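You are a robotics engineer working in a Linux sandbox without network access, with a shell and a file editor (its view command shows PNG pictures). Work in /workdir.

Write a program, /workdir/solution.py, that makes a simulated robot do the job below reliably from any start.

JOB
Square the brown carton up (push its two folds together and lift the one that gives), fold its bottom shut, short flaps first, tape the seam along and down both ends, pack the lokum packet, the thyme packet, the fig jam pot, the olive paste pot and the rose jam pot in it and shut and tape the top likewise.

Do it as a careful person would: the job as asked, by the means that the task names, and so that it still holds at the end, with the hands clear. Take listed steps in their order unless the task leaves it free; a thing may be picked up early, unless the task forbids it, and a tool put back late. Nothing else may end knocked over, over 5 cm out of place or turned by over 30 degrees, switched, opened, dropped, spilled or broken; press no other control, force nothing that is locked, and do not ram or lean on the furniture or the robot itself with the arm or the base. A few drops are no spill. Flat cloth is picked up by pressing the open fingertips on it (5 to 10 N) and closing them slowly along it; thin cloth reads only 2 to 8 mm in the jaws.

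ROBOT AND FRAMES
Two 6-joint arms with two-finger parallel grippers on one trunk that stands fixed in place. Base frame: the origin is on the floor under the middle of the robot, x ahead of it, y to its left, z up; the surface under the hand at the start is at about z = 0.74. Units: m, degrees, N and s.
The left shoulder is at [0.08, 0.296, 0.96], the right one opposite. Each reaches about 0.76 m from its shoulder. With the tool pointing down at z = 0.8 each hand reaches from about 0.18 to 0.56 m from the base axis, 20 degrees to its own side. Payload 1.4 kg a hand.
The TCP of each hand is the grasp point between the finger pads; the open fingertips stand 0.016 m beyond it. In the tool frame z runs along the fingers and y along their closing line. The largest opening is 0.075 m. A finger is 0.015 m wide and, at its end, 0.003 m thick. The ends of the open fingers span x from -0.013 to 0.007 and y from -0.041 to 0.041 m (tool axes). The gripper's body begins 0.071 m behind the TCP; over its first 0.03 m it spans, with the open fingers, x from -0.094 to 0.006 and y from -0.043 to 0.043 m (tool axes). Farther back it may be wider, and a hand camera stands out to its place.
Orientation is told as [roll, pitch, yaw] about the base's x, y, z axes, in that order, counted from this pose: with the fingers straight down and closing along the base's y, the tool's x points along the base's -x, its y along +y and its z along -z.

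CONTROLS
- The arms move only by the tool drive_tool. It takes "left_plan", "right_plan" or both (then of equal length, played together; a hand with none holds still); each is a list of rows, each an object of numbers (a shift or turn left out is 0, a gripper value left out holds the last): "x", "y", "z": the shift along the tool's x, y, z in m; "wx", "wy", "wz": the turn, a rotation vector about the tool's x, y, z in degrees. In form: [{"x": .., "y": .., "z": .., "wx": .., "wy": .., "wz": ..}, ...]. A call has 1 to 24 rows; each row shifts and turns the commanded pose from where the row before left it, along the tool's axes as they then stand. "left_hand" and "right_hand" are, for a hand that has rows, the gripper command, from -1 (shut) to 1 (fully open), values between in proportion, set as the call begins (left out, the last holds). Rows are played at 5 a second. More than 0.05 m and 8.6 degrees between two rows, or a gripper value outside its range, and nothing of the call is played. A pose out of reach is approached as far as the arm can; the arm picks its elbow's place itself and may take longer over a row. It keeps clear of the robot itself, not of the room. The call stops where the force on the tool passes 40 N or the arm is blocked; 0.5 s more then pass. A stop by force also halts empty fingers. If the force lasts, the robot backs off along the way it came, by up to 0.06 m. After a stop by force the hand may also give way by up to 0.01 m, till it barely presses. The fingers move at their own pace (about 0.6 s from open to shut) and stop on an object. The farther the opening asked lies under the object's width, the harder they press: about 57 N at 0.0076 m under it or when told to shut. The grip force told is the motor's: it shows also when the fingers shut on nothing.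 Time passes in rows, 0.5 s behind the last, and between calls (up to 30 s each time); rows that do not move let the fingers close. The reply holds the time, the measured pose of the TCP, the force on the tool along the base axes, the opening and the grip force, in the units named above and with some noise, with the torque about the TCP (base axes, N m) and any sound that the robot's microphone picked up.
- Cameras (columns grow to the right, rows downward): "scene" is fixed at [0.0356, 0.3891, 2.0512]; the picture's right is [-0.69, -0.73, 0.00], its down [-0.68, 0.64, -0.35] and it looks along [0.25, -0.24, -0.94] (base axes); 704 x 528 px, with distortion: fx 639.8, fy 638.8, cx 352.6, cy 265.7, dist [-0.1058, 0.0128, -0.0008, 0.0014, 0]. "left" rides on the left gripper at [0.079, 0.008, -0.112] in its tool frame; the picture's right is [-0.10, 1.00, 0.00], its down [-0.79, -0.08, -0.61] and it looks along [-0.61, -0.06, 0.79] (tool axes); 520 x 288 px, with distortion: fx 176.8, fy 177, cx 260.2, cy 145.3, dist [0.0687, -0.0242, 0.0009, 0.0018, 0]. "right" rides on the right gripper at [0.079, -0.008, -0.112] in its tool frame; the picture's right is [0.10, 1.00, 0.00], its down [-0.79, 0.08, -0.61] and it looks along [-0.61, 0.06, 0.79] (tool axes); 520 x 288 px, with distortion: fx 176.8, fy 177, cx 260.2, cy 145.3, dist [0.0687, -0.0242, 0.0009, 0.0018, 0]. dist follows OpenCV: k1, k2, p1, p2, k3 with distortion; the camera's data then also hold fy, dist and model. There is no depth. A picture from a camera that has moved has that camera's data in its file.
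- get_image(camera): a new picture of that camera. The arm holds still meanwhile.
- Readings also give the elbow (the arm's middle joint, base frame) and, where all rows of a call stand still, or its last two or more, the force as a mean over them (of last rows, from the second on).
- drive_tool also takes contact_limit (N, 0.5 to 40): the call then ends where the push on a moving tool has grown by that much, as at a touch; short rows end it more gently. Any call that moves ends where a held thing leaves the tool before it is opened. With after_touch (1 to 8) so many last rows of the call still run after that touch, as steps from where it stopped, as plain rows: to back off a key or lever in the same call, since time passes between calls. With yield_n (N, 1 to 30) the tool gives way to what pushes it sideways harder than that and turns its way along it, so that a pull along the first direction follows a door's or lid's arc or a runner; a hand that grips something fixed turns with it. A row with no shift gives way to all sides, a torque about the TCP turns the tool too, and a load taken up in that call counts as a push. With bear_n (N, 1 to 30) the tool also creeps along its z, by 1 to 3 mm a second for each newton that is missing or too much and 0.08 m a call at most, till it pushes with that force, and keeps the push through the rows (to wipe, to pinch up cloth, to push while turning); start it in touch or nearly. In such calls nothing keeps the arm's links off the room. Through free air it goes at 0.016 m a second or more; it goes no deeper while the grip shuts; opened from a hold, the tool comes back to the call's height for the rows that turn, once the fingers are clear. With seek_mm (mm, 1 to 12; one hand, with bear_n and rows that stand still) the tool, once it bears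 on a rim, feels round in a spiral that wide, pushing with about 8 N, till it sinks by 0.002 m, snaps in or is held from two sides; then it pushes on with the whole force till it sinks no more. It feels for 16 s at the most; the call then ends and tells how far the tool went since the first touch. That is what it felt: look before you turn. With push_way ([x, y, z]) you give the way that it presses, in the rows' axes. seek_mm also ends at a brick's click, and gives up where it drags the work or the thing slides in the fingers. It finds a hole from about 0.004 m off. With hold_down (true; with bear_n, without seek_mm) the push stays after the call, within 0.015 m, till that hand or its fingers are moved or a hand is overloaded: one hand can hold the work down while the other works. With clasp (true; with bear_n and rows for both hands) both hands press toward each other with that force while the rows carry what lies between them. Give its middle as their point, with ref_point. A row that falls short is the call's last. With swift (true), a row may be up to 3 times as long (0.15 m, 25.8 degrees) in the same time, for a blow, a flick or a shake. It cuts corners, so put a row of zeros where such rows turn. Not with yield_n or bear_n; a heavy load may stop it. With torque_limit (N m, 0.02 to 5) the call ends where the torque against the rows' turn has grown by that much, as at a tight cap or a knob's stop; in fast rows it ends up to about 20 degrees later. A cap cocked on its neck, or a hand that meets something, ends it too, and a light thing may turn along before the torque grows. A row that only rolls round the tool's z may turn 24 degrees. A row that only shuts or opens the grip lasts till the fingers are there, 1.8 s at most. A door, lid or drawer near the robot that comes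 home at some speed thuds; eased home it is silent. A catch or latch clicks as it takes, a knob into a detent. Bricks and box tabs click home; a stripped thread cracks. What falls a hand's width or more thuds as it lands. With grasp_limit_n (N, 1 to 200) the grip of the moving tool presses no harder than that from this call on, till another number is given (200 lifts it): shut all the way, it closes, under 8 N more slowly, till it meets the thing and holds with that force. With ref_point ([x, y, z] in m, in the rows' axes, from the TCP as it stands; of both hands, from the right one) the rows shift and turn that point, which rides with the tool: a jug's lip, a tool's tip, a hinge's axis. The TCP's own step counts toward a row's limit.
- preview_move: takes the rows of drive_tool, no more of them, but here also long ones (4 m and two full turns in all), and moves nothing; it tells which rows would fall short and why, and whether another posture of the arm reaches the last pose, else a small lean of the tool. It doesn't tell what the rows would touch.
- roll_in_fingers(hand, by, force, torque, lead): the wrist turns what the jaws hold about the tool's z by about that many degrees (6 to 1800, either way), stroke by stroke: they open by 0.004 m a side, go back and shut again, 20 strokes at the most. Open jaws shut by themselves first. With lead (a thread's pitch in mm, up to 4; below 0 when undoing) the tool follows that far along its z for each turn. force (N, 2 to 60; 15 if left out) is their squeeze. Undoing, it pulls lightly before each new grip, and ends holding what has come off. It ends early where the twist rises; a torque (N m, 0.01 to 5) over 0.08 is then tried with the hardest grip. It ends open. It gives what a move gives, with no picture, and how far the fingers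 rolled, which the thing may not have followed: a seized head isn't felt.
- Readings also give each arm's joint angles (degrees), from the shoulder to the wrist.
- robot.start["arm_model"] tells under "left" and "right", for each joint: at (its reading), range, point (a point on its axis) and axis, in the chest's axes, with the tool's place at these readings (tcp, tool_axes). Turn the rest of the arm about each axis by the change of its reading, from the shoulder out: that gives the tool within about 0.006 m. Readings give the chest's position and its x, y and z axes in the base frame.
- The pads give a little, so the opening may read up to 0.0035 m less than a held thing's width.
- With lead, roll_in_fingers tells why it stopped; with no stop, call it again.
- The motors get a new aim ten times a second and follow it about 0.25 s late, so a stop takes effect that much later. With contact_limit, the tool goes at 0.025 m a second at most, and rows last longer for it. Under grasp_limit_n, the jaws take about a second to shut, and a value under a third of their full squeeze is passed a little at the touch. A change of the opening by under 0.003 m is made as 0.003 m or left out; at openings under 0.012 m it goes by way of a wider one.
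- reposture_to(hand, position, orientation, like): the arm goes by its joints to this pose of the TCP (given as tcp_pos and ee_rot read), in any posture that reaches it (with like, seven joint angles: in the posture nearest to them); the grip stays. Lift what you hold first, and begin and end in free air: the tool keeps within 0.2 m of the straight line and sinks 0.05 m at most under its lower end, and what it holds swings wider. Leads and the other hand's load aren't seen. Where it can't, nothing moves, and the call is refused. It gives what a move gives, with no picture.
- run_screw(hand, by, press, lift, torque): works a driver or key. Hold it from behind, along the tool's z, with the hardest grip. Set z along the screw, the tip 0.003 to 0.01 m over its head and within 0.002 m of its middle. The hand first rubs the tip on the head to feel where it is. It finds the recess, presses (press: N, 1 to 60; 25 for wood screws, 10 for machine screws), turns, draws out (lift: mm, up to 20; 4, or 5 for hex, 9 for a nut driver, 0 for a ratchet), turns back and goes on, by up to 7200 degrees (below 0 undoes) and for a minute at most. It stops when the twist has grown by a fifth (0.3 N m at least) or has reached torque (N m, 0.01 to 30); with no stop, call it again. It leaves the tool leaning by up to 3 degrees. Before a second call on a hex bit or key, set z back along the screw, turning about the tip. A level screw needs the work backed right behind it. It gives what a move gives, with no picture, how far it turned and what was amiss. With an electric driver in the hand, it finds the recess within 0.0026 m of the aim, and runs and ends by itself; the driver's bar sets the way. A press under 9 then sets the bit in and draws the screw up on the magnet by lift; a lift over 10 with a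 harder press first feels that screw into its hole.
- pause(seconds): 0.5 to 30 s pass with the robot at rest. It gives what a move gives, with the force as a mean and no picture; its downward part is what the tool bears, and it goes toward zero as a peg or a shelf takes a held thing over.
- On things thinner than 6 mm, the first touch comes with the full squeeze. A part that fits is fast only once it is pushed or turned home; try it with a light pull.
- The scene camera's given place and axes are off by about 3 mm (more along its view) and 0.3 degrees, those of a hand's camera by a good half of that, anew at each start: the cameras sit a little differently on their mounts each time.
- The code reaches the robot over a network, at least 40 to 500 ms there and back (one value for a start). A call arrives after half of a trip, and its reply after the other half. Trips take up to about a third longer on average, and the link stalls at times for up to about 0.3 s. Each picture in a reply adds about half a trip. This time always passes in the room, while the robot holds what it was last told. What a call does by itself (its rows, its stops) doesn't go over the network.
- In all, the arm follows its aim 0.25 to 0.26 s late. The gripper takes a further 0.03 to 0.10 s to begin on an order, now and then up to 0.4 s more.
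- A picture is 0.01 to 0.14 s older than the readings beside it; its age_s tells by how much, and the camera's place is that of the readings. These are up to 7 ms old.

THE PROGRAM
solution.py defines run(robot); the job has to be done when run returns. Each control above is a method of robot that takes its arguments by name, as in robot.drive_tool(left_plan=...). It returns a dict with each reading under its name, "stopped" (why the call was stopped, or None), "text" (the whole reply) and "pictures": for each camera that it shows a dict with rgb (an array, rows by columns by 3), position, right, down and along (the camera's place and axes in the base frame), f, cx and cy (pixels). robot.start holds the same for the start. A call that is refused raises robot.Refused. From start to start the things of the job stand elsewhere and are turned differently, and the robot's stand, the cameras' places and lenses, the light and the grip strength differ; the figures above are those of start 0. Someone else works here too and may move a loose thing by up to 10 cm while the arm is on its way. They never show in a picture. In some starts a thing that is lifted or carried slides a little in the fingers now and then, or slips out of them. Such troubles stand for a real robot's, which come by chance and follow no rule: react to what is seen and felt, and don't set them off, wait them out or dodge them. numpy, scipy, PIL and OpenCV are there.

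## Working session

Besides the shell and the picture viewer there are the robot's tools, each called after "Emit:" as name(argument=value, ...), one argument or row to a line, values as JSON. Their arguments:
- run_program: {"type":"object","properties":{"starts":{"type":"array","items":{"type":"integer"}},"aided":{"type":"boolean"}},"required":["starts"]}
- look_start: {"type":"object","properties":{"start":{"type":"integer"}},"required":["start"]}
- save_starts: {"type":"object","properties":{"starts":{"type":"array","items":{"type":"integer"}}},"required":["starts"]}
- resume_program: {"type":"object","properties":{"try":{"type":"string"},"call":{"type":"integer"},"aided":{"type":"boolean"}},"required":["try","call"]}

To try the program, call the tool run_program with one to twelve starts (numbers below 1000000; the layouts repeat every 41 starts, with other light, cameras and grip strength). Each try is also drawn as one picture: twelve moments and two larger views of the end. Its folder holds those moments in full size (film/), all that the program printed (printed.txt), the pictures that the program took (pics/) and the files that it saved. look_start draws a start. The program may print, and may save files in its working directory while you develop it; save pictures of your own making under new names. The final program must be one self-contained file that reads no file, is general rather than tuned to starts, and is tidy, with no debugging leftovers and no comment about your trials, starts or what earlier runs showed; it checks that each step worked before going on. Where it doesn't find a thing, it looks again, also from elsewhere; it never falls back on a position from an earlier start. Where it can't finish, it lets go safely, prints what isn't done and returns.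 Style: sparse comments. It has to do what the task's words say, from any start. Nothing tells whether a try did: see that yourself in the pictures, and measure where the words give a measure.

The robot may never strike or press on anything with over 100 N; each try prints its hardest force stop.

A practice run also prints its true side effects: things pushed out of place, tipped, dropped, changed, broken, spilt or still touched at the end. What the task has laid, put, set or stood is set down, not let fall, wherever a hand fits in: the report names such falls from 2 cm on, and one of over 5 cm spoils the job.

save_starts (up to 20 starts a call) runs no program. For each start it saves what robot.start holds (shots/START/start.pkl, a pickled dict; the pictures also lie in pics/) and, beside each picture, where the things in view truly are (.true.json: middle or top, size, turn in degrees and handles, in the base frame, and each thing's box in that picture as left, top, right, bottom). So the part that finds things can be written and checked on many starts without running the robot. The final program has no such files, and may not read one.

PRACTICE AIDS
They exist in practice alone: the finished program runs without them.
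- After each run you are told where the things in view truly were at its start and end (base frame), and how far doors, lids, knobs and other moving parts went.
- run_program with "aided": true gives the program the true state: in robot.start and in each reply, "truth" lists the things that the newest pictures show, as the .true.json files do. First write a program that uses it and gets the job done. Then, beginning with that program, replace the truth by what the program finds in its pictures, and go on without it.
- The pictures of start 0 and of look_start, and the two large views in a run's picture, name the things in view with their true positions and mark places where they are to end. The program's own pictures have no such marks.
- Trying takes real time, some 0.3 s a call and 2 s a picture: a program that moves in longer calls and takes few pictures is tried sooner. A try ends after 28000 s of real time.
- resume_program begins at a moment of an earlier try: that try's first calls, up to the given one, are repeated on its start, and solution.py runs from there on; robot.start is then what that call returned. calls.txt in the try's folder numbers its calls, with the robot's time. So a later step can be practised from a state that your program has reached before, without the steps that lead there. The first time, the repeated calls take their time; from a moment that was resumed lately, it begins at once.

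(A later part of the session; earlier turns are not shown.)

```bash
cd /workdir && cat work.py
```

```text
from room import *

# ---------------------------------------------------------------- moving about and looking round

NOTHING = np.zeros((0, 4))
BENCH = np.array(list(product((0.3, 0.41, 0.52), (-0.22, -0.08, 0.06), (TABLE, TABLE + 0.15))))


def pose_of(aim):
    return aim.pose if isinstance(aim, Aim) else aim


def across(v, way):
    return v - way * (way @ v) / (way @ way + 1e-9)


def lookouts(hand, mount):
    """Postures to look from, with their cameras' places and axes."""
    rng, found = np.random.default_rng(1), []
    while len(found) < 2500:
        R = leaning(rng.uniform(-180, 180), rng.uniform(0, 75)) @ rz(rng.uniform(-180, 180))
        pose = Pose(rng.uniform((0.2, -0.2, 0.8), (0.62, 0.65, 1.1)) * V(1, SIDE[hand], 1), R)
        q, room = solve(hand, pose)
        if room > 12 and q[2] > 45 and np.linalg.norm((pose @ mount).p - V(0.06, 0.3 * SIDE[hand], 0.96)) > 0.14:
            found.append((q, (pose @ mount).p, (pose @ mount).R))
    return [np.array(column) for column in zip(*found)]


def in_sight(places, frames, points):
    """The share of the points that each hand camera shows past its own fingers."""
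    x, y, z = np.einsum('cpi,cij->jcp', points - places[:, None], frames)
    return ((z > 0.08) & (abs(x) < 1.25 * z) & (y > -0.72 * z) & (y < np.where(abs(x) < 0.55 * z, -0.1, 0.65) * z)).mean(1)


class Worker:
    def __init__(self, robot):
        self.robot, self.rig = robot, Rig(robot)
        self.arms, self.left, self.right = self.rig.arms, self.rig.left, self.rig.right
        self.eyes = Eyes(self.rig)
        self.lookouts = {hand: lookouts(hand, self.eyes.mounts[hand]) for hand in SIDE}
        self.held = {hand: NOTHING for hand in SIDE}
        self.things = {'table': [TOP], 'unknown': [(Pose((0.6, 0, TABLE)), V(0.46, 0.9, 0.07)), (Pose((0.83, -0.15, TABLE)), V(0.3, 0.5, 0.3))]}
        self.places, self.homes, self.taken, self.lost, self.lies = {}, {}, {}, {}, {}
        self.bias, self.led = dict.fromkeys(SIDE, 0), {}
        self.carton, self.or_else = None, []

    def move(self, hand, *aims, **options):
        self.bias[hand] = 0
        self.led.pop(hand, None)
        return self.rig.move(**{hand: list(aims)}, **options)

    def space(self, hand=None, skip=(), more=(), passing=()):
        """What the hand has to keep clear of, the other arm on its way included; without a hand, the room alone."""
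        boxes = [*TRUNK, *more] + [box for name, boxes in self.things.items() if name not in skip for box in boxes]
        boxes += [(on_table(*place), BULK[name]) for name, place in self.places.items() if name not in skip]
        if self.carton and 'carton' not in skip:
            boxes += self.carton.plates()
        others = [np.vstack([self.balls(other, pose_of(aim)) for aim in [self.arms[other].aim, *passing]])
                  for other in SIDE if hand not in (other, None)]
        return Space(boxes, *others)

    def balls(self, hand, pose, width=None):
        arm = self.arms[hand]
        return arm_balls(arm, arm.solve(pose), np.vstack([hand_balls(arm.width if width is None else width), self.held[hand]]))

    def margin(self, hand, aims, width, space):
        """The least of the degrees to the joints' limits and the millimetres to the room, fingertips aside."""
        arm, poses = self.arms[hand], [pose_of(aim) for aim in aims]
        room = min(arm.room(pose) for pose in poses)
        if room < 0:
            return room - 100
        return min(room, min(1000 * np.delete(space.clearance(self.balls(hand, pose, width)), FINGERTIPS).min() + 4 for pose in poses))

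    def choose(self, hand, options, aims, width=0, space=None, cost=lambda option: 0, ample=14):
        """The option whose aims the arm reaches best, or None."""
        space, best = space or self.space(skip=['carton']), (-np.inf, None, None)
        for option in sorted(options, key=cost):
            if ample - cost(option) <= best[0]:
                break
            margin = self.margin(hand, aims(option), width, space)
            best = max(best, (min(margin, ample) - cost(option), margin, option), key=lambda entry: entry[0])
        return best[2] if best[1] >= 0 else None

    def travel(self, hand, goal, width=None, skip=(), margin=0.02):
        arm = self.arms[hand]
        balls = np.vstack([hand_balls(max(arm.width, width or 0)), self.held[hand]])
        grip = {} if width is None else {hand: width}
        for _ in range(3):
            if arm.astray:
                self.rig.anchor(hand)
            way = find_way(arm, arm.solve(arm.aim.pose), arm.solve(pose_of(goal)), self.space(hand, skip), balls, margin)
            if self.move(hand, *map(arm.forward, way), joints=True, speed=0.22, spin=40, grip=grip):
                return
        raise Trouble(f'the {hand} arm is stopped on its way')

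    def approach(self, hand, options, aims, width, look, **how):
        """Goes to the first aim of the best option and looks; anew if the thing has been moved meanwhile."""
        for _ in range(4):
            option = self.choose(hand, options, aims, width, **how)
            if option is None:
                raise Trouble(f'the {hand} hand cannot get there')
            start = pose_of(aims(option)[0])
            self.travel(hand, start, width)
            look()
            if (V(*start.gap(pose_of(aims(option)[0]))) < (0.02, 15)).all():
                return option
        raise Trouble('the thing does not stay in its place')

    def reach(self, hand, pose, within=0.0015, speed=0.06):
        """Gets the fingertips to a pose in free air exactly."""
        self.move(hand, pose, speed=speed, wait=1)
        for _ in range(3):
            if np.linalg.norm(self.arms[hand].tip - pose @ TIP) > within:
                self.rig.settle(hand)

    def follow(self, speed=0.04, drag=0, **ways):
        """Takes the hands through their aims against a drag, and takes out the error across each aim's force."""
        for aims in zip(*ways.values()):
            aims, sent = dict(zip(ways, aims)), {}
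            for hand, aim in aims.items():
                step = across(aim.pose @ aim.at - self.led.get(hand, self.arms[hand].aim.pose) @ aim.at, aim.force)
                sent[hand] = Aim(aim.pose + self.bias[hand], aim.force + drag * step / max(np.linalg.norm(step), 0.005), aim.at)
            self.rig.move(**sent, speed=speed, spin=25)
            for hand, aim in aims.items():
                miss = across(aim.pose @ aim.at - self.arms[hand].pose @ aim.at, aim.force)
                self.led[hand], self.bias[hand] = aim.pose, np.clip(self.bias[hand] + 0.6 * miss, -0.015, 0.015)

    def sweep(self, pushes, angles, force, most, braces={}):
        """Takes each hand through its aims push(angle, force), adding the force that it lacks to keep up. A brace holds the carton in place."""
        def capped(f):
            return f * min(1, most / (np.linalg.norm(f) + 1e-9))

        extra = dict.fromkeys(SIDE, 0)
        for angle in angles:
            aims = {hand: push(angle, force(angle)) for hand, push in pushes.items()}
            for _ in range(3):
                added = {hand: capped(aim.force + extra[hand]) - aim.force for hand, aim in aims.items()}
                counter = -sum(aim.force for aim in aims.values()) * V(0.5, 0.5, 0)
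                added.update({hand: capped(counter + extra[hand]) for hand in braces})
                every = {**aims, **braces}
                self.rig.move(**{hand: Aim(aim.pose, aim.force + added[hand]) for hand, aim in every.items()}, speed=0.07)
                extra = {hand: added[hand] + 0.8 * self.arms[hand].lack() for hand in aims}
                extra.update({hand: added[hand] - counter + 0.8 * self.arms[hand].lack(V(1, 1, 0)) * V(1, 1, 0) for hand in braces})
                self.note('sweep', angle, every)
                lag = sum(np.linalg.norm((aim.pose @ TIP - self.arms[hand].tip) * V(1, 1, hand in aims)) for hand, aim in every.items())
                if lag < 0.007 * len(every):
                    break
            if lag > 0.012 + 0.006 * len(every):
                return False
        return True

    @lru_cache(1)
    def slide_way(self, start, goal, half, skip):
        """Places to slide a thing through, clear of the others."""
        space = self.space(skip=('table', 'carton', *skip))
        outline = box_balls(Pose((0, 0, 0.01)), V(*half[:2], 0.001), 0.012)
        start, goal = V(*start), V(*goal[:2], start[2] + wrap(goal[2] - start[2]))
        ways = []
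        for dx, dy, share in product((0, -0.03, 0.03, -0.06, 0.06), (0, -0.03, 0.03, -0.06, 0.06), (0.5, 0.15, 0.85)):
            middle = start + (goal - start) * V(0.5, 0.5, share) + V(dx, dy, 0)
            way = np.vstack([np.linspace(start, middle, 4), np.linspace(middle, goal, 4)[1:]])
            gaps = [space.clearance(placed(on_table(*place), outline)).min() for place in way]
            ways.append((np.minimum(gaps, 0.01).sum() - 0.05 * np.hypot(dx, dy) - 0.002 * abs(share - 0.5), way))
        return max(ways, key=lambda entry: entry[0])[1]

    def watch(self, hand, points, distance=0.33, unlike=(), facing=Z, screen=None):
        """Takes the hand to where its camera shows the points and the arm doesn't hide them from above."""
        arm, space = self.arms[hand], self.space(hand)
        joints, places, frames = self.lookouts[hand]
        ways = points.mean(0) - places
        far = np.linalg.norm(ways, axis=1)
        score = (in_sight(places, frames, points) - 3 * abs(far - distance) + 1.5 * np.minimum(-ways @ facing / far, 0.6)
                 - 0.002 * np.abs(joints - arm.joints).max(1) + 1.5 * np.minimum(SIDE[hand] * -ways[:, 1], 0.1))
        for place in unlike:
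            score += 3 * np.minimum(np.linalg.norm(places - place, axis=1), 0.2)
        best = (-np.inf, None)
        for k in np.argsort(-score):
            if score[k] < best[0]:
                break
            balls = arm_balls(arm, joints[k], hand_balls(0))
            if space.clearance(balls).min() > 0.05:
                best = max(best, (score[k] - self.hidden(balls, points) - (2 * screen.hide(places[k], points).mean() if screen else 0), k))
        if best[1] is None:
            raise Trouble(f'the {hand} hand has no place to look from')
        self.travel(hand, arm.forward(joints[best[1]]), 0)

    def camera_place(self, hand):
        return self.eyes.place(hand, self.arms[hand].joints).p

    def views(self, *cameras):
        return [self.eyes.view(camera) for camera in cameras or ('scene', 'left', 'right')]

    def hidden(self, balls, points):
        """The share of the points that the balls hide from the scene camera."""
        rays = (points - self.eyes.scene.p) / np.linalg.norm(points - self.eyes.scene.p, axis=1, keepdims=True)
        return (np.linalg.norm(np.cross((balls[:, :3] - self.eyes.scene.p)[:, None], rays), axis=2) < balls[:, 3:] + 0.015).any(0).mean()

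    def park(self, hand):
        """Takes the hand aside, where the arm hides the work least."""
        swings = SIDE[hand] * V(55, 75, 95, 115)
        poses = [Pose(self.arms[hand].foot + rz(swing) @ V(0.3, 0, 0.04), leaning(swing, 15)) for swing in swings]
        costs = [self.hidden(self.balls(hand, pose, 0), BENCH) for pose in poses] + 0.003 * abs(swings)
        self.travel(hand, poses[np.argmin(costs)], None if hand in self.taken else 0, margin=0.03)

    def tour(self, hand, marks, count=12):
        """Views of the marks from postures as unlike as can be."""
        arm, space = self.arms[hand], self.space(hand)
        joints, places, frames = self.lookouts[hand]
        share = [in_sight(places, frames, points) for points in marks]
        good = np.argsort(np.maximum(np.linalg.norm(places - marks[0].mean(0), axis=1), 0.55) - np.minimum(share[0], 0.5), kind='stable')[:400]
        good = [k for k in good if space.clearance(arm_balls(arm, joints[k], hand_balls(0))).min() > 0.05]
        chosen, apart = [], np.full(len(good), 200.0)
        for _ in range(count):
            chosen.append(good[np.argmax(apart * (1 + share[0][good] + share[1][good]))])
            apart = np.minimum(apart, np.linalg.norm((joints[good] - joints[chosen[-1]]) * V(1, 1, 1, 1, 1, 0.6), axis=1))
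        views = []
        while chosen:
            chosen.sort(key=lambda k: -np.abs(joints[k] - arm.joints).max())
            self.travel(hand, arm.forward(joints[chosen.pop()]), 0, margin=0.035)
            views += self.views(hand)
        self.park(hand)
        return views

    def survey(self):
        """Finds the arms' errors. Gives the views that this took."""
        for hand in SIDE:
            self.park(hand)
        views = self.views()
        self.eyes.learn_wood(views)
        leaflet = find_leaflet(views[:1], find_front(views[:1]))
        if leaflet is not None:
            self.things['unknown'][1:] = leaflet_boxes(leaflet)
        board = on_table(*(V(0.66, -0.15, 0) if leaflet is None else leaflet))
        marks = [board @ np.array([[x, y, 1.8 * x] for x in (0.02, 0.11) for y in (-0.15, 0, 0.15)]),
                 board @ np.array([[x, y, 0] for x in (-0.3, -0.12) for y in (-0.15, 0.15)])]
        for hand in SIDE:
            views += self.tour(hand, marks)
        self.eyes.learn_wood(views)
        matches = match_features(views)
        self.eyes.calibrate(views, matches, (0.1, 0.07, 0.05, 0.03, 0.02, 0.015, 0.01, 0.007))
        self.eyes.calibrate(views, matches, (0.012, 0.009, 0.006, 0.005, 0.004, 0.004), find_flat(views))
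        for arm in self.arms.values():
            arm.rebase()
        return views

    def seek(self, what, hand, finder, middle, views=None):
        """What the finder makes of the views; where that is nothing, of wider ones from other places."""
        views = views or self.views('scene', hand)
        for radius in (0.1, 0.14, 0.18, None):
            found = finder(views)
            if found is not None:
                return found
            if radius is None:
                raise Trouble(f'the {what} is not to be seen')
            self.watch(hand, ring(V(*middle[:2], TABLE), radius, 0.03), 0.25 + radius, [self.camera_place(hand)])
            views = self.views('scene', hand)

    def locate(self, name, hand, views=None, middle=None, radius=0.14):
        middle = self.places[name] if middle is None else middle
        place = self.seek(name, hand, lambda views: find_thing(views, name, near(middle, radius)), middle, views)
        if name in self.places and name != 'tape gun':
            place[2] += 180 * round((self.places[name][2] - place[2]) / 180)
        self.places[name] = place

    def look_for(self, name):
        """Finds a good that may have fallen, however it lies: first from afar, then close by from two sides."""
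        def look(middle, radius, before):
            self.watch('left', ring(V(*middle[:2], TABLE), radius, 0.025), 0.19 + radius, before, screen=screen)
            before.append(self.camera_place('left'))
            return self.views('left')

        others = {other: place for other, place in self.places.items() if other not in (name, 'tray')}
        screen = Boxes(self.carton.plates() + self.things['leaflet'] + [(on_table(*place), BULK[other]) for other, place in others.items()])
        allowed = np.all([ndi.maximum_filter(self.ground, 7) > 0.3, *(~near(place, 0.03) for place in others.values())], 0)
        views, before = look(self.places[name], 0.6 * self.lost[name], []), []
        for radius in self.lost[name] + V(0, 0, 0.05, 0.1, 0.2):
            views += look(self.places[name], 0.6 * radius, before)
            x = spot_fallen(views + self.views('scene'), name, allowed & near(self.places[name], radius), screen)
            sides = []
            close = [*look(x, 0.04, sides), *look(x, 0.04, sides)]
            lie, place, _, share = find_lie(close, name, x)
            self.note('lie', name, x, lie, place, share)
            if share > 0.25:
                self.places[name], self.lies[name] = place, lie
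                return
            views += close
            allowed &= ~near(x, 0.03)
        raise Trouble(f'the {name} is not to be seen')

    def look_over(self, loose=()):
        """Finds the carton anew, from a good place to look."""
        self.watch('left', np.array([pose.p for pose, _ in self.carton.plates()]), 0.36)
        self.carton = self.seek('carton', 'left', lambda views: find_carton(views, [self.carton, *self.or_else], loose), self.carton.place)
        self.or_else = []

    def see(self, *cameras, loose=()):
        """Finds the carton anew, from where the hands are."""
        found = find_carton(self.views(*cameras), [self.carton, *self.or_else], loose)
        if found is None:
            raise Trouble('the carton is not as expected')
        self.carton, self.or_else = found, []
```

```bash
cd /workdir && sed -n 1,400p steps.py
```

```text
from table import *

# ---------------------------------------------------------------- the job

def finger_at(point, R, width):
    """The pose that has the end of the lower finger at the point."""
    return tip_at(point, R, V(-0.001, -np.sign(R[2, 1]) * (width / 2 + 0.002), 0.016))


def flap_push(hinge, tool, angle, force=0, gap=0, radius=0.058, along=0, way=1):
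    """The fingertips on a flap, to fold it in (way 1) or out (way -1). One that leans out is first pushed level."""
    face = hinge @ Pose(ry(angle) @ V(0, 0, FLAP), ry(max(angle, 0) if way > 0 else angle))
    return Aim(tip_at(face @ V(-CARD / 2 - way * (0.0065 + gap), along, radius - FLAP), tool), way * force * face.R[:, 0])


def flap_grip(carton, along, lean, flip):
    """The tool pinching the front flap."""
    flap = carton.hinge('front') @ Pose(R=ry(carton.flaps['front'] if carton.flaps['front'] > 12 else -3))
    return flap @ tip_at(V(-CARD / 2, along, FLAP - 0.025), rx(lean) @ rz(90 * flip) @ DOWN)


def gun_at(frame, y, z, lean, tilt=0):
    """The gun with its roller over the seam, its handle leaning the way it goes."""
    R = ry(tilt) @ -np.column_stack([V(0, sind(lean), cosd(lean)), V(0, cosd(lean), -sind(lean)), X])
    return frame @ Pose(V(0, y, z) - R @ ROLLER, R)


SIDE_GRIPS = {'left': (0.05, -45, -1), 'right': (-0.05, 40, 1)}
FLAP_GRIPS = {'left': list(product((0, 0.03), range(-60, -19, 10), [-1])), 'right': list(product((-0.04, 0, 0.04), range(-40, 41, 10), (1, -1)))}
MISHAPS = (Trouble, LookupError, ValueError, cv2.error)
OTHER = {'left': 'right', 'right': 'left'}
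SHORT = {'left': 'near', 'right': 'far'}
# Across and along the carton, and the hand's lean.
SLOTS = {'thyme packet': (0.029, 0.054, 3), 'lokum packet': (-0.029, 0.051, 3), 'fig jam pot': (0, -0.02, 15),
         'rose jam pot': (0.03, -0.064, 30), 'olive paste pot': (-0.03, -0.064, 30)}


class Job(Tidier):
    ledge = 0.0045

    def pin(self):
        """Pins the edge of the flat carton's lower layer, which stands out a little. False if the finger missed it."""
        def at(x, z):
            point = self.carton.frame @ V(x, 0.068, z)
            slope = np.clip((point[0] - 0.188) / 0.185, 0.3, 0.53)
            return finger_at(point, self.carton.frame.R @ axes(V(slope, 0, -np.sqrt(1 - slope ** 2)), x=Y), 0.002)

        def height():
            return (self.left.pose @ finger_at(V(0, 0, 0), self.left.pose.R, 0.002).inv()).p[2] - TABLE

        self.approach('left', [0], lambda _: [at(-0.135, 0.045)], 0, self.see)
        self.reach('left', at(-0.14, 0.015))
        self.move('left', at(-0.138, 0), Aim(at(-0.138, 0), -10 * Z), speed=0.03, wait=1)
        table = height()
        z = table + 0.005
        self.move('left', Aim(at(-0.138, 0), -Z), at(-0.136, z), at(-0.123, z), speed=0.03, wait=1)
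        hs = [height() - table]
        while height() < table + self.ledge and z < table + 0.016:
            z += 0.0012
            self.move('left', at(-0.122, z), wait=1)
            hs.append(height() - table)
        self.move('left', at(-0.114, z), speed=0.03, wait=1)
        hs.append(height() - table)
        self.move('left', Aim(at(-0.114, z - 0.003), 2 * self.carton.frame.R[:, 0] - 10 * Z), speed=0.03, wait=1)
        layers = round((height() - table) / CARD)
        self.note('pin', table, *hs, height() - table)
        self.ledge -= 0.0013 * np.sign(layers - 1)
        return layers == 1

    def open_flat(self):
        """Lifts the far fold while the lower layer is pinned, and bends the walls well past square."""
        def under(y, z):
            return finger_at(frame @ V(-0.105, y, z), frame.R @ rz(np.interp(y, (-0.12, 0), (0, 15))) @ axes(Y - Z, x=-X), 0.075)

        def lift(angle, force):
            normal = V(0, sind(angle), cosd(angle))
            return Aim(under(*(V(0, -0.03, 0.0035) + 0.123 * V(0, -cosd(angle), sind(angle)) - 0.005 * normal)[1:]), force * frame.R @ normal)

        frame = self.carton.frame
        self.travel('right', under(-0.2, 0.06), 0.075)
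        if pinned := self.pin():
            frame = self.carton.frame
            self.move('right', under(-0.2, 0.06), under(-0.195, 0.014), speed=0.08)
            self.move('right', Aim(under(-0.19, 0), -Z), Aim(under(-0.158, 0), frame.R[:, 1] - 0.5 * Z), speed=0.03, wait=1)
            self.move('right', *[lift(angle, 2) for angle in (8, 17, 30)], speed=0.03)
            self.move('right', *[lift(angle, 2.5) for angle in range(45, 121, 15)], speed=0.06, wait=8)
            self.move('right', lift(100, 1), lift(80, 1), lift(60, 0), lift(40, 0), lift(40, 0).pose + frame.R @ V(-0.02, -0.05, 0.05), speed=0.07)
            self.carton = self.carton.but(angle=55, keep='front')
        pose = self.left.aim.pose
        self.move('left', pose, pose + frame.R @ V(-0.012, 0, 0.02), pose + frame.R @ V(-0.05, 0.04, 0.1), speed=0.1)
        self.see(loose=['angle'] if pinned else [])

    def stand_up(self):
        """Hooks the upper flap of the lying carton, pinches it and stands the carton up by it."""
        def at(frame, point, pitch, width=0):
            R = ry(pitch) @ axes(V(cosd(3), sind(3), 0), y=-Z)
            return frame @ tip_at(point + 0.026 * ry(pitch)[:, 0], R, V(-0.003, width / 2, 0.016))

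        def hook(pitch, raised=0, width=0.05, shift=(-0.05, 0, -0.008)):
            edge = self.carton.hinge('back') @ V(-CARD / 2, 0, FLAP)
            point = tall * X + ry(raised) @ V(-tall, 0, edge[2] - TABLE)
            return at(on_table(*edge[:2], self.carton.place[2]), point + shift, pitch, width)

        tall = WALL + 2 * FLAP
        goal = on_table(self.fold_spot[0] + 0.025, self.fold_spot[1], 0)
        pitch = self.approach('right', range(25, 44, 3), lambda pitch: [hook(pitch)], 0.05, self.see, cost=float, ample=5)
        self.reach('right', hook(pitch))
        self.move('right', hook(pitch, shift=-0.008 * Z), speed=0.06)
        self.move('right', hook(pitch, 3, 0.022, 0), hook(25, 12, 0.022, 0), speed=0.07, grip={'right': 0.022})
        self.move('right', start := hook(25, 20, 0, 0), speed=0.07, grip={'right': 0}, wait=1, grasp_limit_n=200)
        if self.right.width < 0.001:
            raise Trouble('the flap of the lying carton is not to be taken')
        end = at(goal, tall * Z, 84)
        upright = Carton('open', [*place_of(goal), self.carton.angle, 0, 0, 0, 0])
        self.or_else = [self.carton]
        self.carton = upright.but(upright.place + (goal.p + 0.018 * X - upright.hinge('back').p) * V(1, 1, 0))
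        self.move('right', *[start.toward(end, t) + (0.008 + 0.03 * sind(180 * t) + 0.012 * (t < 1)) * Z for t in (0.25, 0.5, 0.75, 1)], wait=1)
        self.move('right', Aim(end, -1.0 * Z), speed=0.04, wait=1)
        self.move('right', end + 0.002 * Z, wait=1, grip={'right': 0.012})
        self.rig.jaws('right', 0.045)
        self.move('right', end + V(-0.015, 0, 0.045), end + V(-0.04, -0.15, 0.04))
        self.see(loose=['angle'])

    def square_up(self):
        for _ in range(9):
            if self.carton.stance != 'lying':
                return
            if self.carton.angle < 40:
                self.place_flat()
                self.open_flat()
            else:
                self.park('left')
                self.stand_up()
        raise Trouble('the flat carton does not open')

    def flap_aims(self, goal, grip):
        poses = [flap_grip(self.carton.but(place), *grip) for place in (self.carton.place, self.carton.place if goal is None else goal)]
        return [back(poses[0], 0.025) + 0.03 * Z, *poses, back(poses[1], 0.025) + 0.03 * Z]

    def take_flap(self, hand, grips, goal=None):
        """Pinches the front flap, in a way that reaches the goal too."""
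        aims = partial(self.flap_aims, goal)
        for _ in range(3):
            grip = self.approach(hand, grips, aims, 0.04, self.see, cost=lambda grip: 0.1 * abs(grip[1]) + 100 * abs(grip[0]))
            self.move(hand, *aims(grip)[:2], speed=0.08)
            if self.rig.jaws(hand, 0, 40) > 0.001:
                self.move(hand, Aim(aims(grip)[1], -1.5 * Z))
                return grip
            self.leave_flap(hand)
        raise Trouble('the front flap is not to be taken')

    def leave_flap(self, hand):
        pose = self.arms[hand].aim.pose
        self.move(hand, pose)
        self.rig.jaws(hand, 0.035)
        self.move(hand, back(pose, 0.025) + 0.03 * Z, speed=0.1)

    def lead(self, hand, grip, goal):
        """Slides the carton to a place by the flap that the hand holds."""
        way = [self.carton.but(place) for place in np.linspace(self.carton.place, goal, 4)]
        self.follow(0.09, **{hand: [Aim(flap_grip(carton, *grip), -1.5 * Z) for carton in way[1:] + way[-1:]]})
        self.carton = way[-1]

    def is_at(self, place, slack=1):
        miss = place - self.carton.place
        return np.hypot(*miss[:2]) < 0.01 * slack and abs(miss[2]) < 3 * slack

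    def shift(self, goal, slack=1):
        """Slides the standing carton to a place, with as many grips as that takes."""
        def handy(choice):
            hand, aims = choice[1], partial(self.flap_aims, self.carton.place + choice[0] * miss)
            return max(self.margin(hand, aims(grip), 0.04, self.space(skip=['carton'])) for grip in FLAP_GRIPS[hand])

        for attempt in range(6):
            if self.is_at(goal, slack + 0.3 * attempt):
                return
            miss = goal - self.carton.place
            share, hand = max(product((1, 0.5, 0.25), SIDE), key=lambda choice: min(handy(choice), 10))
            stage = self.carton.place + share * miss
            self.park(OTHER[hand])
            self.lead(hand, self.take_flap(hand, FLAP_GRIPS[hand], stage), stage)
            self.leave_flap(hand)
            self.see('scene', hand)
        raise Trouble('the carton does not get to its place')

    def fold_short(self, hand):
        """Pushes a short flap in with both open fingers, which squares the walls too, and creases it."""
        def push(angle, force=0, gap=0):
            hinge = square.hinge(wall)
            lean, spin = np.interp(angle, (0, 120, 150), ((45, 34, 27), (32, 25, 24))[hand == 'right']), (3, 8)[hand == 'right']
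            tool = turn(SIDE[hand] * spin * hinge.R @ ry(angle)[:, 0]) @ hinge.R @ leaning(0, lean)
            radius, along = np.interp(angle, (0, 90), (0.051, 0.058)), -SIDE[hand] * np.interp(angle, (30, 75), (0.012, 0.002))
            return flap_push(hinge, tool, angle, force, gap, radius, along)

        wall = SHORT[hand]
        for _ in range(3):
            square, start = self.carton.but(angle=90, keep='front'), np.clip(self.carton.flaps[wall] - 15, 0, 40)
            gap = 0.025 + 0.1 * max(0, cosd(self.carton.angle) / sind(self.carton.angle)) * (hand == 'right')
            self.travel(hand, push(start, 0, gap), 0.075)
            self.move(hand, push(start, 0, gap - 0.02), push(start, 2), *[push(angle, 4.5) for angle in (15, 30, 45) if angle > start], speed=0.06)
            self.move(hand, *[push(angle, 4.5) for angle in range(60, 121, 15)], speed=0.06, grip={hand: 0.05})
            self.sweep({hand: push}, (130, 138, 144, 144), lambda _: 5, 7.5)
            self.note('crease', wall)
            self.robot.pause(seconds=15)
            self.move(hand, *map(push, (120, 100, 80)), push(50, 0, 0.02), push(50, 0, 0.02).pose + 0.03 * SIDE[hand] * square.frame.R[:, 1] + 0.04 * Z, speed=0.1)
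            self.carton = square.but(**{wall: 88})
            self.see(loose=['angle', wall])
            if self.carton.flaps[wall] > 70:
                return
        raise Trouble(f'the {wall} short flap does not stay folded')

    def bend_long(self, wall, most, lean, dwell):
        """Folds a long flap by its corner, pressing down so that the carton stays, and lets the crease set."""
        def at(angle, force=0, out=0):
            flap = self.carton.hinge(wall) @ Pose(R=ry(angle))
            return Aim(back(flap @ tip_at(V(-CARD / 2, 0.076 * side, 0.053), rx(-lean * side) @ rz(-90 * side) @ DOWN), out), -force * Z)

        side, rest = 1 if wall == 'front' else -1, 0.56 * most
        for _ in range(4):
            self.approach('left', [0], lambda _: [at(self.carton.flaps[wall], out=0.045)], 0.035, lambda: self.see('scene', 'left'))
            angle = self.carton.flaps[wall]
            self.move('left', at(angle, out=0.045), at(angle), speed=0.07, wait=1)
            if self.rig.jaws('left', 0, 200) > 0.001:
                self.move('left', at(angle, 7), *[at(step, 7) for step in range(most % 13, most + 1, 13) if step > angle], speed=0.06, spin=25)
                self.note('crease', wall)
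                self.robot.pause(seconds=dwell)
                self.move('left', at((most + rest) / 2, 4), at(angle := rest))
            self.rig.jaws('left', 0.03)
            self.move('left', at(angle, out=0.05), speed=0.08)
            self.carton = self.carton.but(**{wall: 0.92 * angle})
            self.see('scene', 'left', loose=[wall])
            if self.carton.flaps[wall] > rest - 12:
                return
        raise Trouble(f'the {wall} long flap does not bend')

    def fold_back_flap(self):
        """The right hand holds both short flaps down till the back flap lies on them."""
        def push(angle, force=0, gap=0):
            tool = self.carton.frame.R @ leaning(-145, 55) @ rz(-70)
            return flap_push(self.carton.hinge('back'), tool, angle, force, gap, np.interp(angle, (25, 88), (0.062, 0.049)), -0.005)

        def hold(up, force=0, aside=0):
            return Aim(self.carton.frame @ tip_at(V(-0.043 - 0.1 * max(up, 0), -aside, self.carton.rim + up), leaning(0, 14)), -force * Z)

        self.approach('right', [0], lambda _: [hold(0.085, aside=0.008)], 0.075, lambda: self.see('scene', 'right'))
        self.reach('right', hold(0.04, aside=0.008).pose, speed=0.08)
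        self.move('right', hold(0.012, 1), hold(-0.009, 3.5), speed=0.05)
        self.carton = self.carton.but(far=96, near=96)
        if self.carton.flaps['back'] < 18:
            self.bend_long('back', 52, 63, 1)
        start = self.carton.flaps['back']
        self.approach('left', [0], lambda _: [push(start - 2, 0, 0.02)], 0, lambda: self.see('scene', 'left'))
        self.move('left', push(start - 2, 0, 0.02), push(start), speed=0.05)
        angles = [angle for angle in (36, 50, 65, 78, 88, 88) if angle > start]
        if self.sweep({'left': push}, angles, lambda angle: np.interp(angle, (25, 55, 90), (0, 4, 6.5)), 10, {'right': hold(-0.009, 3.5)}):
            self.move('left', push(89, 10))
        self.note('crease', 'back')
        self.move('right', hold(0), hold(0.085), speed=0.1)
        self.carton = self.carton.but(back=89, far=90, near=90)
        self.park('right')
        self.robot.pause(seconds=6)
        self.move('left', push(75), push(50), push(35), push(30, 0, 0.03), speed=0.08)
        self.carton = self.carton.but(back=52)
        self.see('scene', 'left', loose=['back'])

    def press_back_flap(self):
        """Keeps the short flaps, which lie under the back flap, out of the front flap's way."""
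        def press(angle, force=0, up=0):
            point = V(0.028, -0.04, self.carton.rim + CARD + 0.042 * cosd(angle) / sind(angle) + up)
            return Aim(self.carton.frame @ tip_at(point, leaning(10, 17)), -force * Z)

        self.park('left')
        self.approach('right', [0], lambda _: [press(50, up=0.03)], 0, lambda: self.see('scene', 'right'))
        self.reach('right', press(50, up=0.008).pose)
        self.move('right', press(60, 1), press(75, 3), press(88, 6), speed=0.05)
        self.carton = self.carton.but(back=88, far=90, near=90)

    def fold_bottom_shorts(self):
        """One hand holds the carton by its front flap while the other folds."""
        if self.carton.flaps['far'] < 60:
            goal = self.carton.place + self.fold_spot - self.carton.but(angle=90, keep='front').place
            self.shift(goal, 10)
            self.lead('left', self.take_flap('left', [SIDE_GRIPS['left']]), goal)
            self.see()
            self.fold_short('right')
        if self.carton.flaps['near'] < 60:
            self.take_flap('right', [SIDE_GRIPS['right']])
            self.leave_flap('left')
            self.fold_short('left')
            self.leave_flap('right')

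    def fold_longs(self):
        self.shift(self.tape_spots[self.carton.stance])
        for _ in range(3):
            if self.carton.flaps['back'] < 42:
                self.park('left')
                self.fold_back_flap()
        if self.carton.flaps['back'] < 42:
            raise Trouble('the back long flap does not stay folded')
        if self.carton.stance == 'sealed' or self.carton.flaps['front'] > 15:
            self.press_back_flap()
            self.bend_long('front', 82, 43, 12)
            self.move('right', pose := self.right.aim.pose, pose + 0.07 * Z, speed=0.1)
            self.carton = self.carton.but(back=53)
        else:
            self.bend_long('front', 82, 43, 12)

    def take_gun(self):
        """Turns the lying gun so that the hand can take it the way that it tapes, and lifts it."""
        def aims(_):
            pose = lying_gun(self.places['tape gun']) @ TAPING_GRIP
            return [pose + 0.07 * Z, pose]

        def handy(place):
            poses = [lying_gun(place) @ grip + z * Z for grip in (TAPING_GRIP, gun_grip(-0.08, 25, -1)) for z in (0, 0.07)]
            return min(map(self.right.room, poses)) > 12

        for _ in range(3):
            if min(map(self.right.room, aims(0))) < 5:
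                goal = next(filter(handy, self.spots('tape gun', range(-30, 91, 10))), None)
                if goal is None:
                    raise Trouble('there is no room to turn the tape gun')
                self.slide_gun(goal)
            self.travel('right', aims(0)[0], 0.06)
            self.locate('tape gun', 'right')
            if min(map(self.right.room, aims(0))) < 5 or aims(0)[0].gap(self.right.aim.pose)[0] > 0.02:
                continue
            self.reach('right', aims(0)[0])
            self.reach('right', aims(0)[1], speed=0.08)
            if 0.018 < self.rig.jaws('right', 0, 200) < 0.027:
                self.right.load = (4.5, TAPING_GRIP.inv() @ V(0.02, -0.005, 0))
                return self.lift('right', 'tape gun', placed(TAPING_GRIP.inv(), GUN_BALLS), 0.1)
            self.rig.jaws('right', 0.06)
            self.move('right', aims(0)[0])
        raise Trouble('the tape gun is not to be taken')

    def hold_flaps(self):
        """Presses both long flaps down with the open left hand."""
        def press(angle, force):
            point = V(0, 0.05, self.carton.rim + CARD + 0.031 * cosd(angle) / sind(angle))
            return Aim(self.carton.frame @ tip_at(point, leaning(-90, 35)), -force * Z)

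        self.approach('left', [0], lambda _: [press(45, 0).pose + 0.03 * Z], 0.075, lambda: self.see('scene', 'left'))
        self.move('left', press(45, 0), press(55, 2), press(70, 8), press(88, 14), speed=0.06, wait=1)
        self.carton = self.carton.but(front=89, back=89, near=90, far=90)
        with suppress(Trouble):
            self.see('scene', 'left')
        self.carton, self.or_else = self.carton.but(front=90, back=90), [self.carton.but(front=45, back=53)]

    def run_tape(self):
        """Up the far wall, along the seam and down the near wall, where the blade cuts."""
        def roll(y, z, lean, ahead=0, down=0, tilt=0):
            return Aim(gun_at(frame, y, z, lean, tilt) @ TAPING_GRIP, frame.R @ V(0, ahead, -down), TAPING_GRIP.inv() @ ROLLER)

        def roller():
            return frame.inv() @ self.right.pose @ TAPING_GRIP.inv() @ ROLLER

        def unrolls(stop, force):
            """Rolls on to a place on the seam. Whether tape is heard to come off the reel."""
            y, lean = ((-0.055, 15), (-0.02, 28), (0.02, 42), (0.055, 55), (0.08, 62))[stop]
            self.follow(0.05, 1.5, right=[roll(y, roller()[2], lean, 0, force)])
            return re.search(r'heard:.*\brip', self.rig.reply['text'])

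        def hold(force, up=0, out=0):
            return Aim(frame @ tip_at(V(out, -0.025, top + up), leaning(-150, 52)), force * frame.R @ V(0, 0.2, -1))

        frame, top = self.carton.frame, self.carton.rim + CARD
        level = top + 0.007
        self.travel('right', roll(-0.14, level + 0.02, -5))
        self.move('right', roll(-0.14, level + 0.02, -5), roll(-0.14, level - 0.07, -8), speed=0.08)
        self.move('right', roll(-0.118, level - 0.07, -8), roll(-0.118, level - 0.07, -8, 5), speed=0.04, wait=1)
        wall = roller()[1]
        self.note('gun wall', level - top, wall)
        self.follow(right=[roll(wall, level - depth, -6, 5) for depth in (0.06, 0.042, 0.03, 0.025)])
        wall = roller()[1]
        self.move('right', roll(wall, level - 0.025, -6), speed=0.04)
        for _ in range(3):
            self.move('right', roll(wall - 0.004, level - 0.02, -5), roll(wall - 0.002, level + 0.004, -5), speed=0.04)
            for _ in range(4):
                self.follow(drag=1, right=[roll(wall + 0.023, level + 0.004, -5)])
                if roller()[1] > wall + 0.02:
                    break
            self.follow(drag=2, right=[roll(wall + 0.028, level, -5, 0, 5.5)])
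            if roller()[2] > level - 0.008:
                break
        else:
            raise Trouble('the roller does not get over the edge')
        self.follow(drag=2, right=[roll(wall + 0.042, level, 5, 0, 7), roll(wall + 0.06, level + 0.002, 15, 0, 7.5)])
        self.note('gun top')
        pose = self.left.aim.pose
        self.move('left', pose, pose + frame.R @ V(0, 0.02, 0.022))
        self.move('left', frame @ tip_at(V(0.12, 0.07, top + 0.06), leaning(-120, 55)), grip={'left': 0})
        for stop, force in enumerate((8, 8, 7.5, 6.5), 1):
            if not unrolls(stop, force):
                for again in (stop - 1, max(stop - 2, 0), stop - 1, stop):
                    unrolls(again, 10)
        self.move('left', hold(0, 0.04, 0.06), hold(0, 0.025, 0.015), hold(0, 0.008))
        if not any(self.move('left', hold(0), hold(force), speed=0.05) for force in (14, 11, 8)):
            raise Trouble('the left hand cannot hold the carton')
        self.note('gun end')
```

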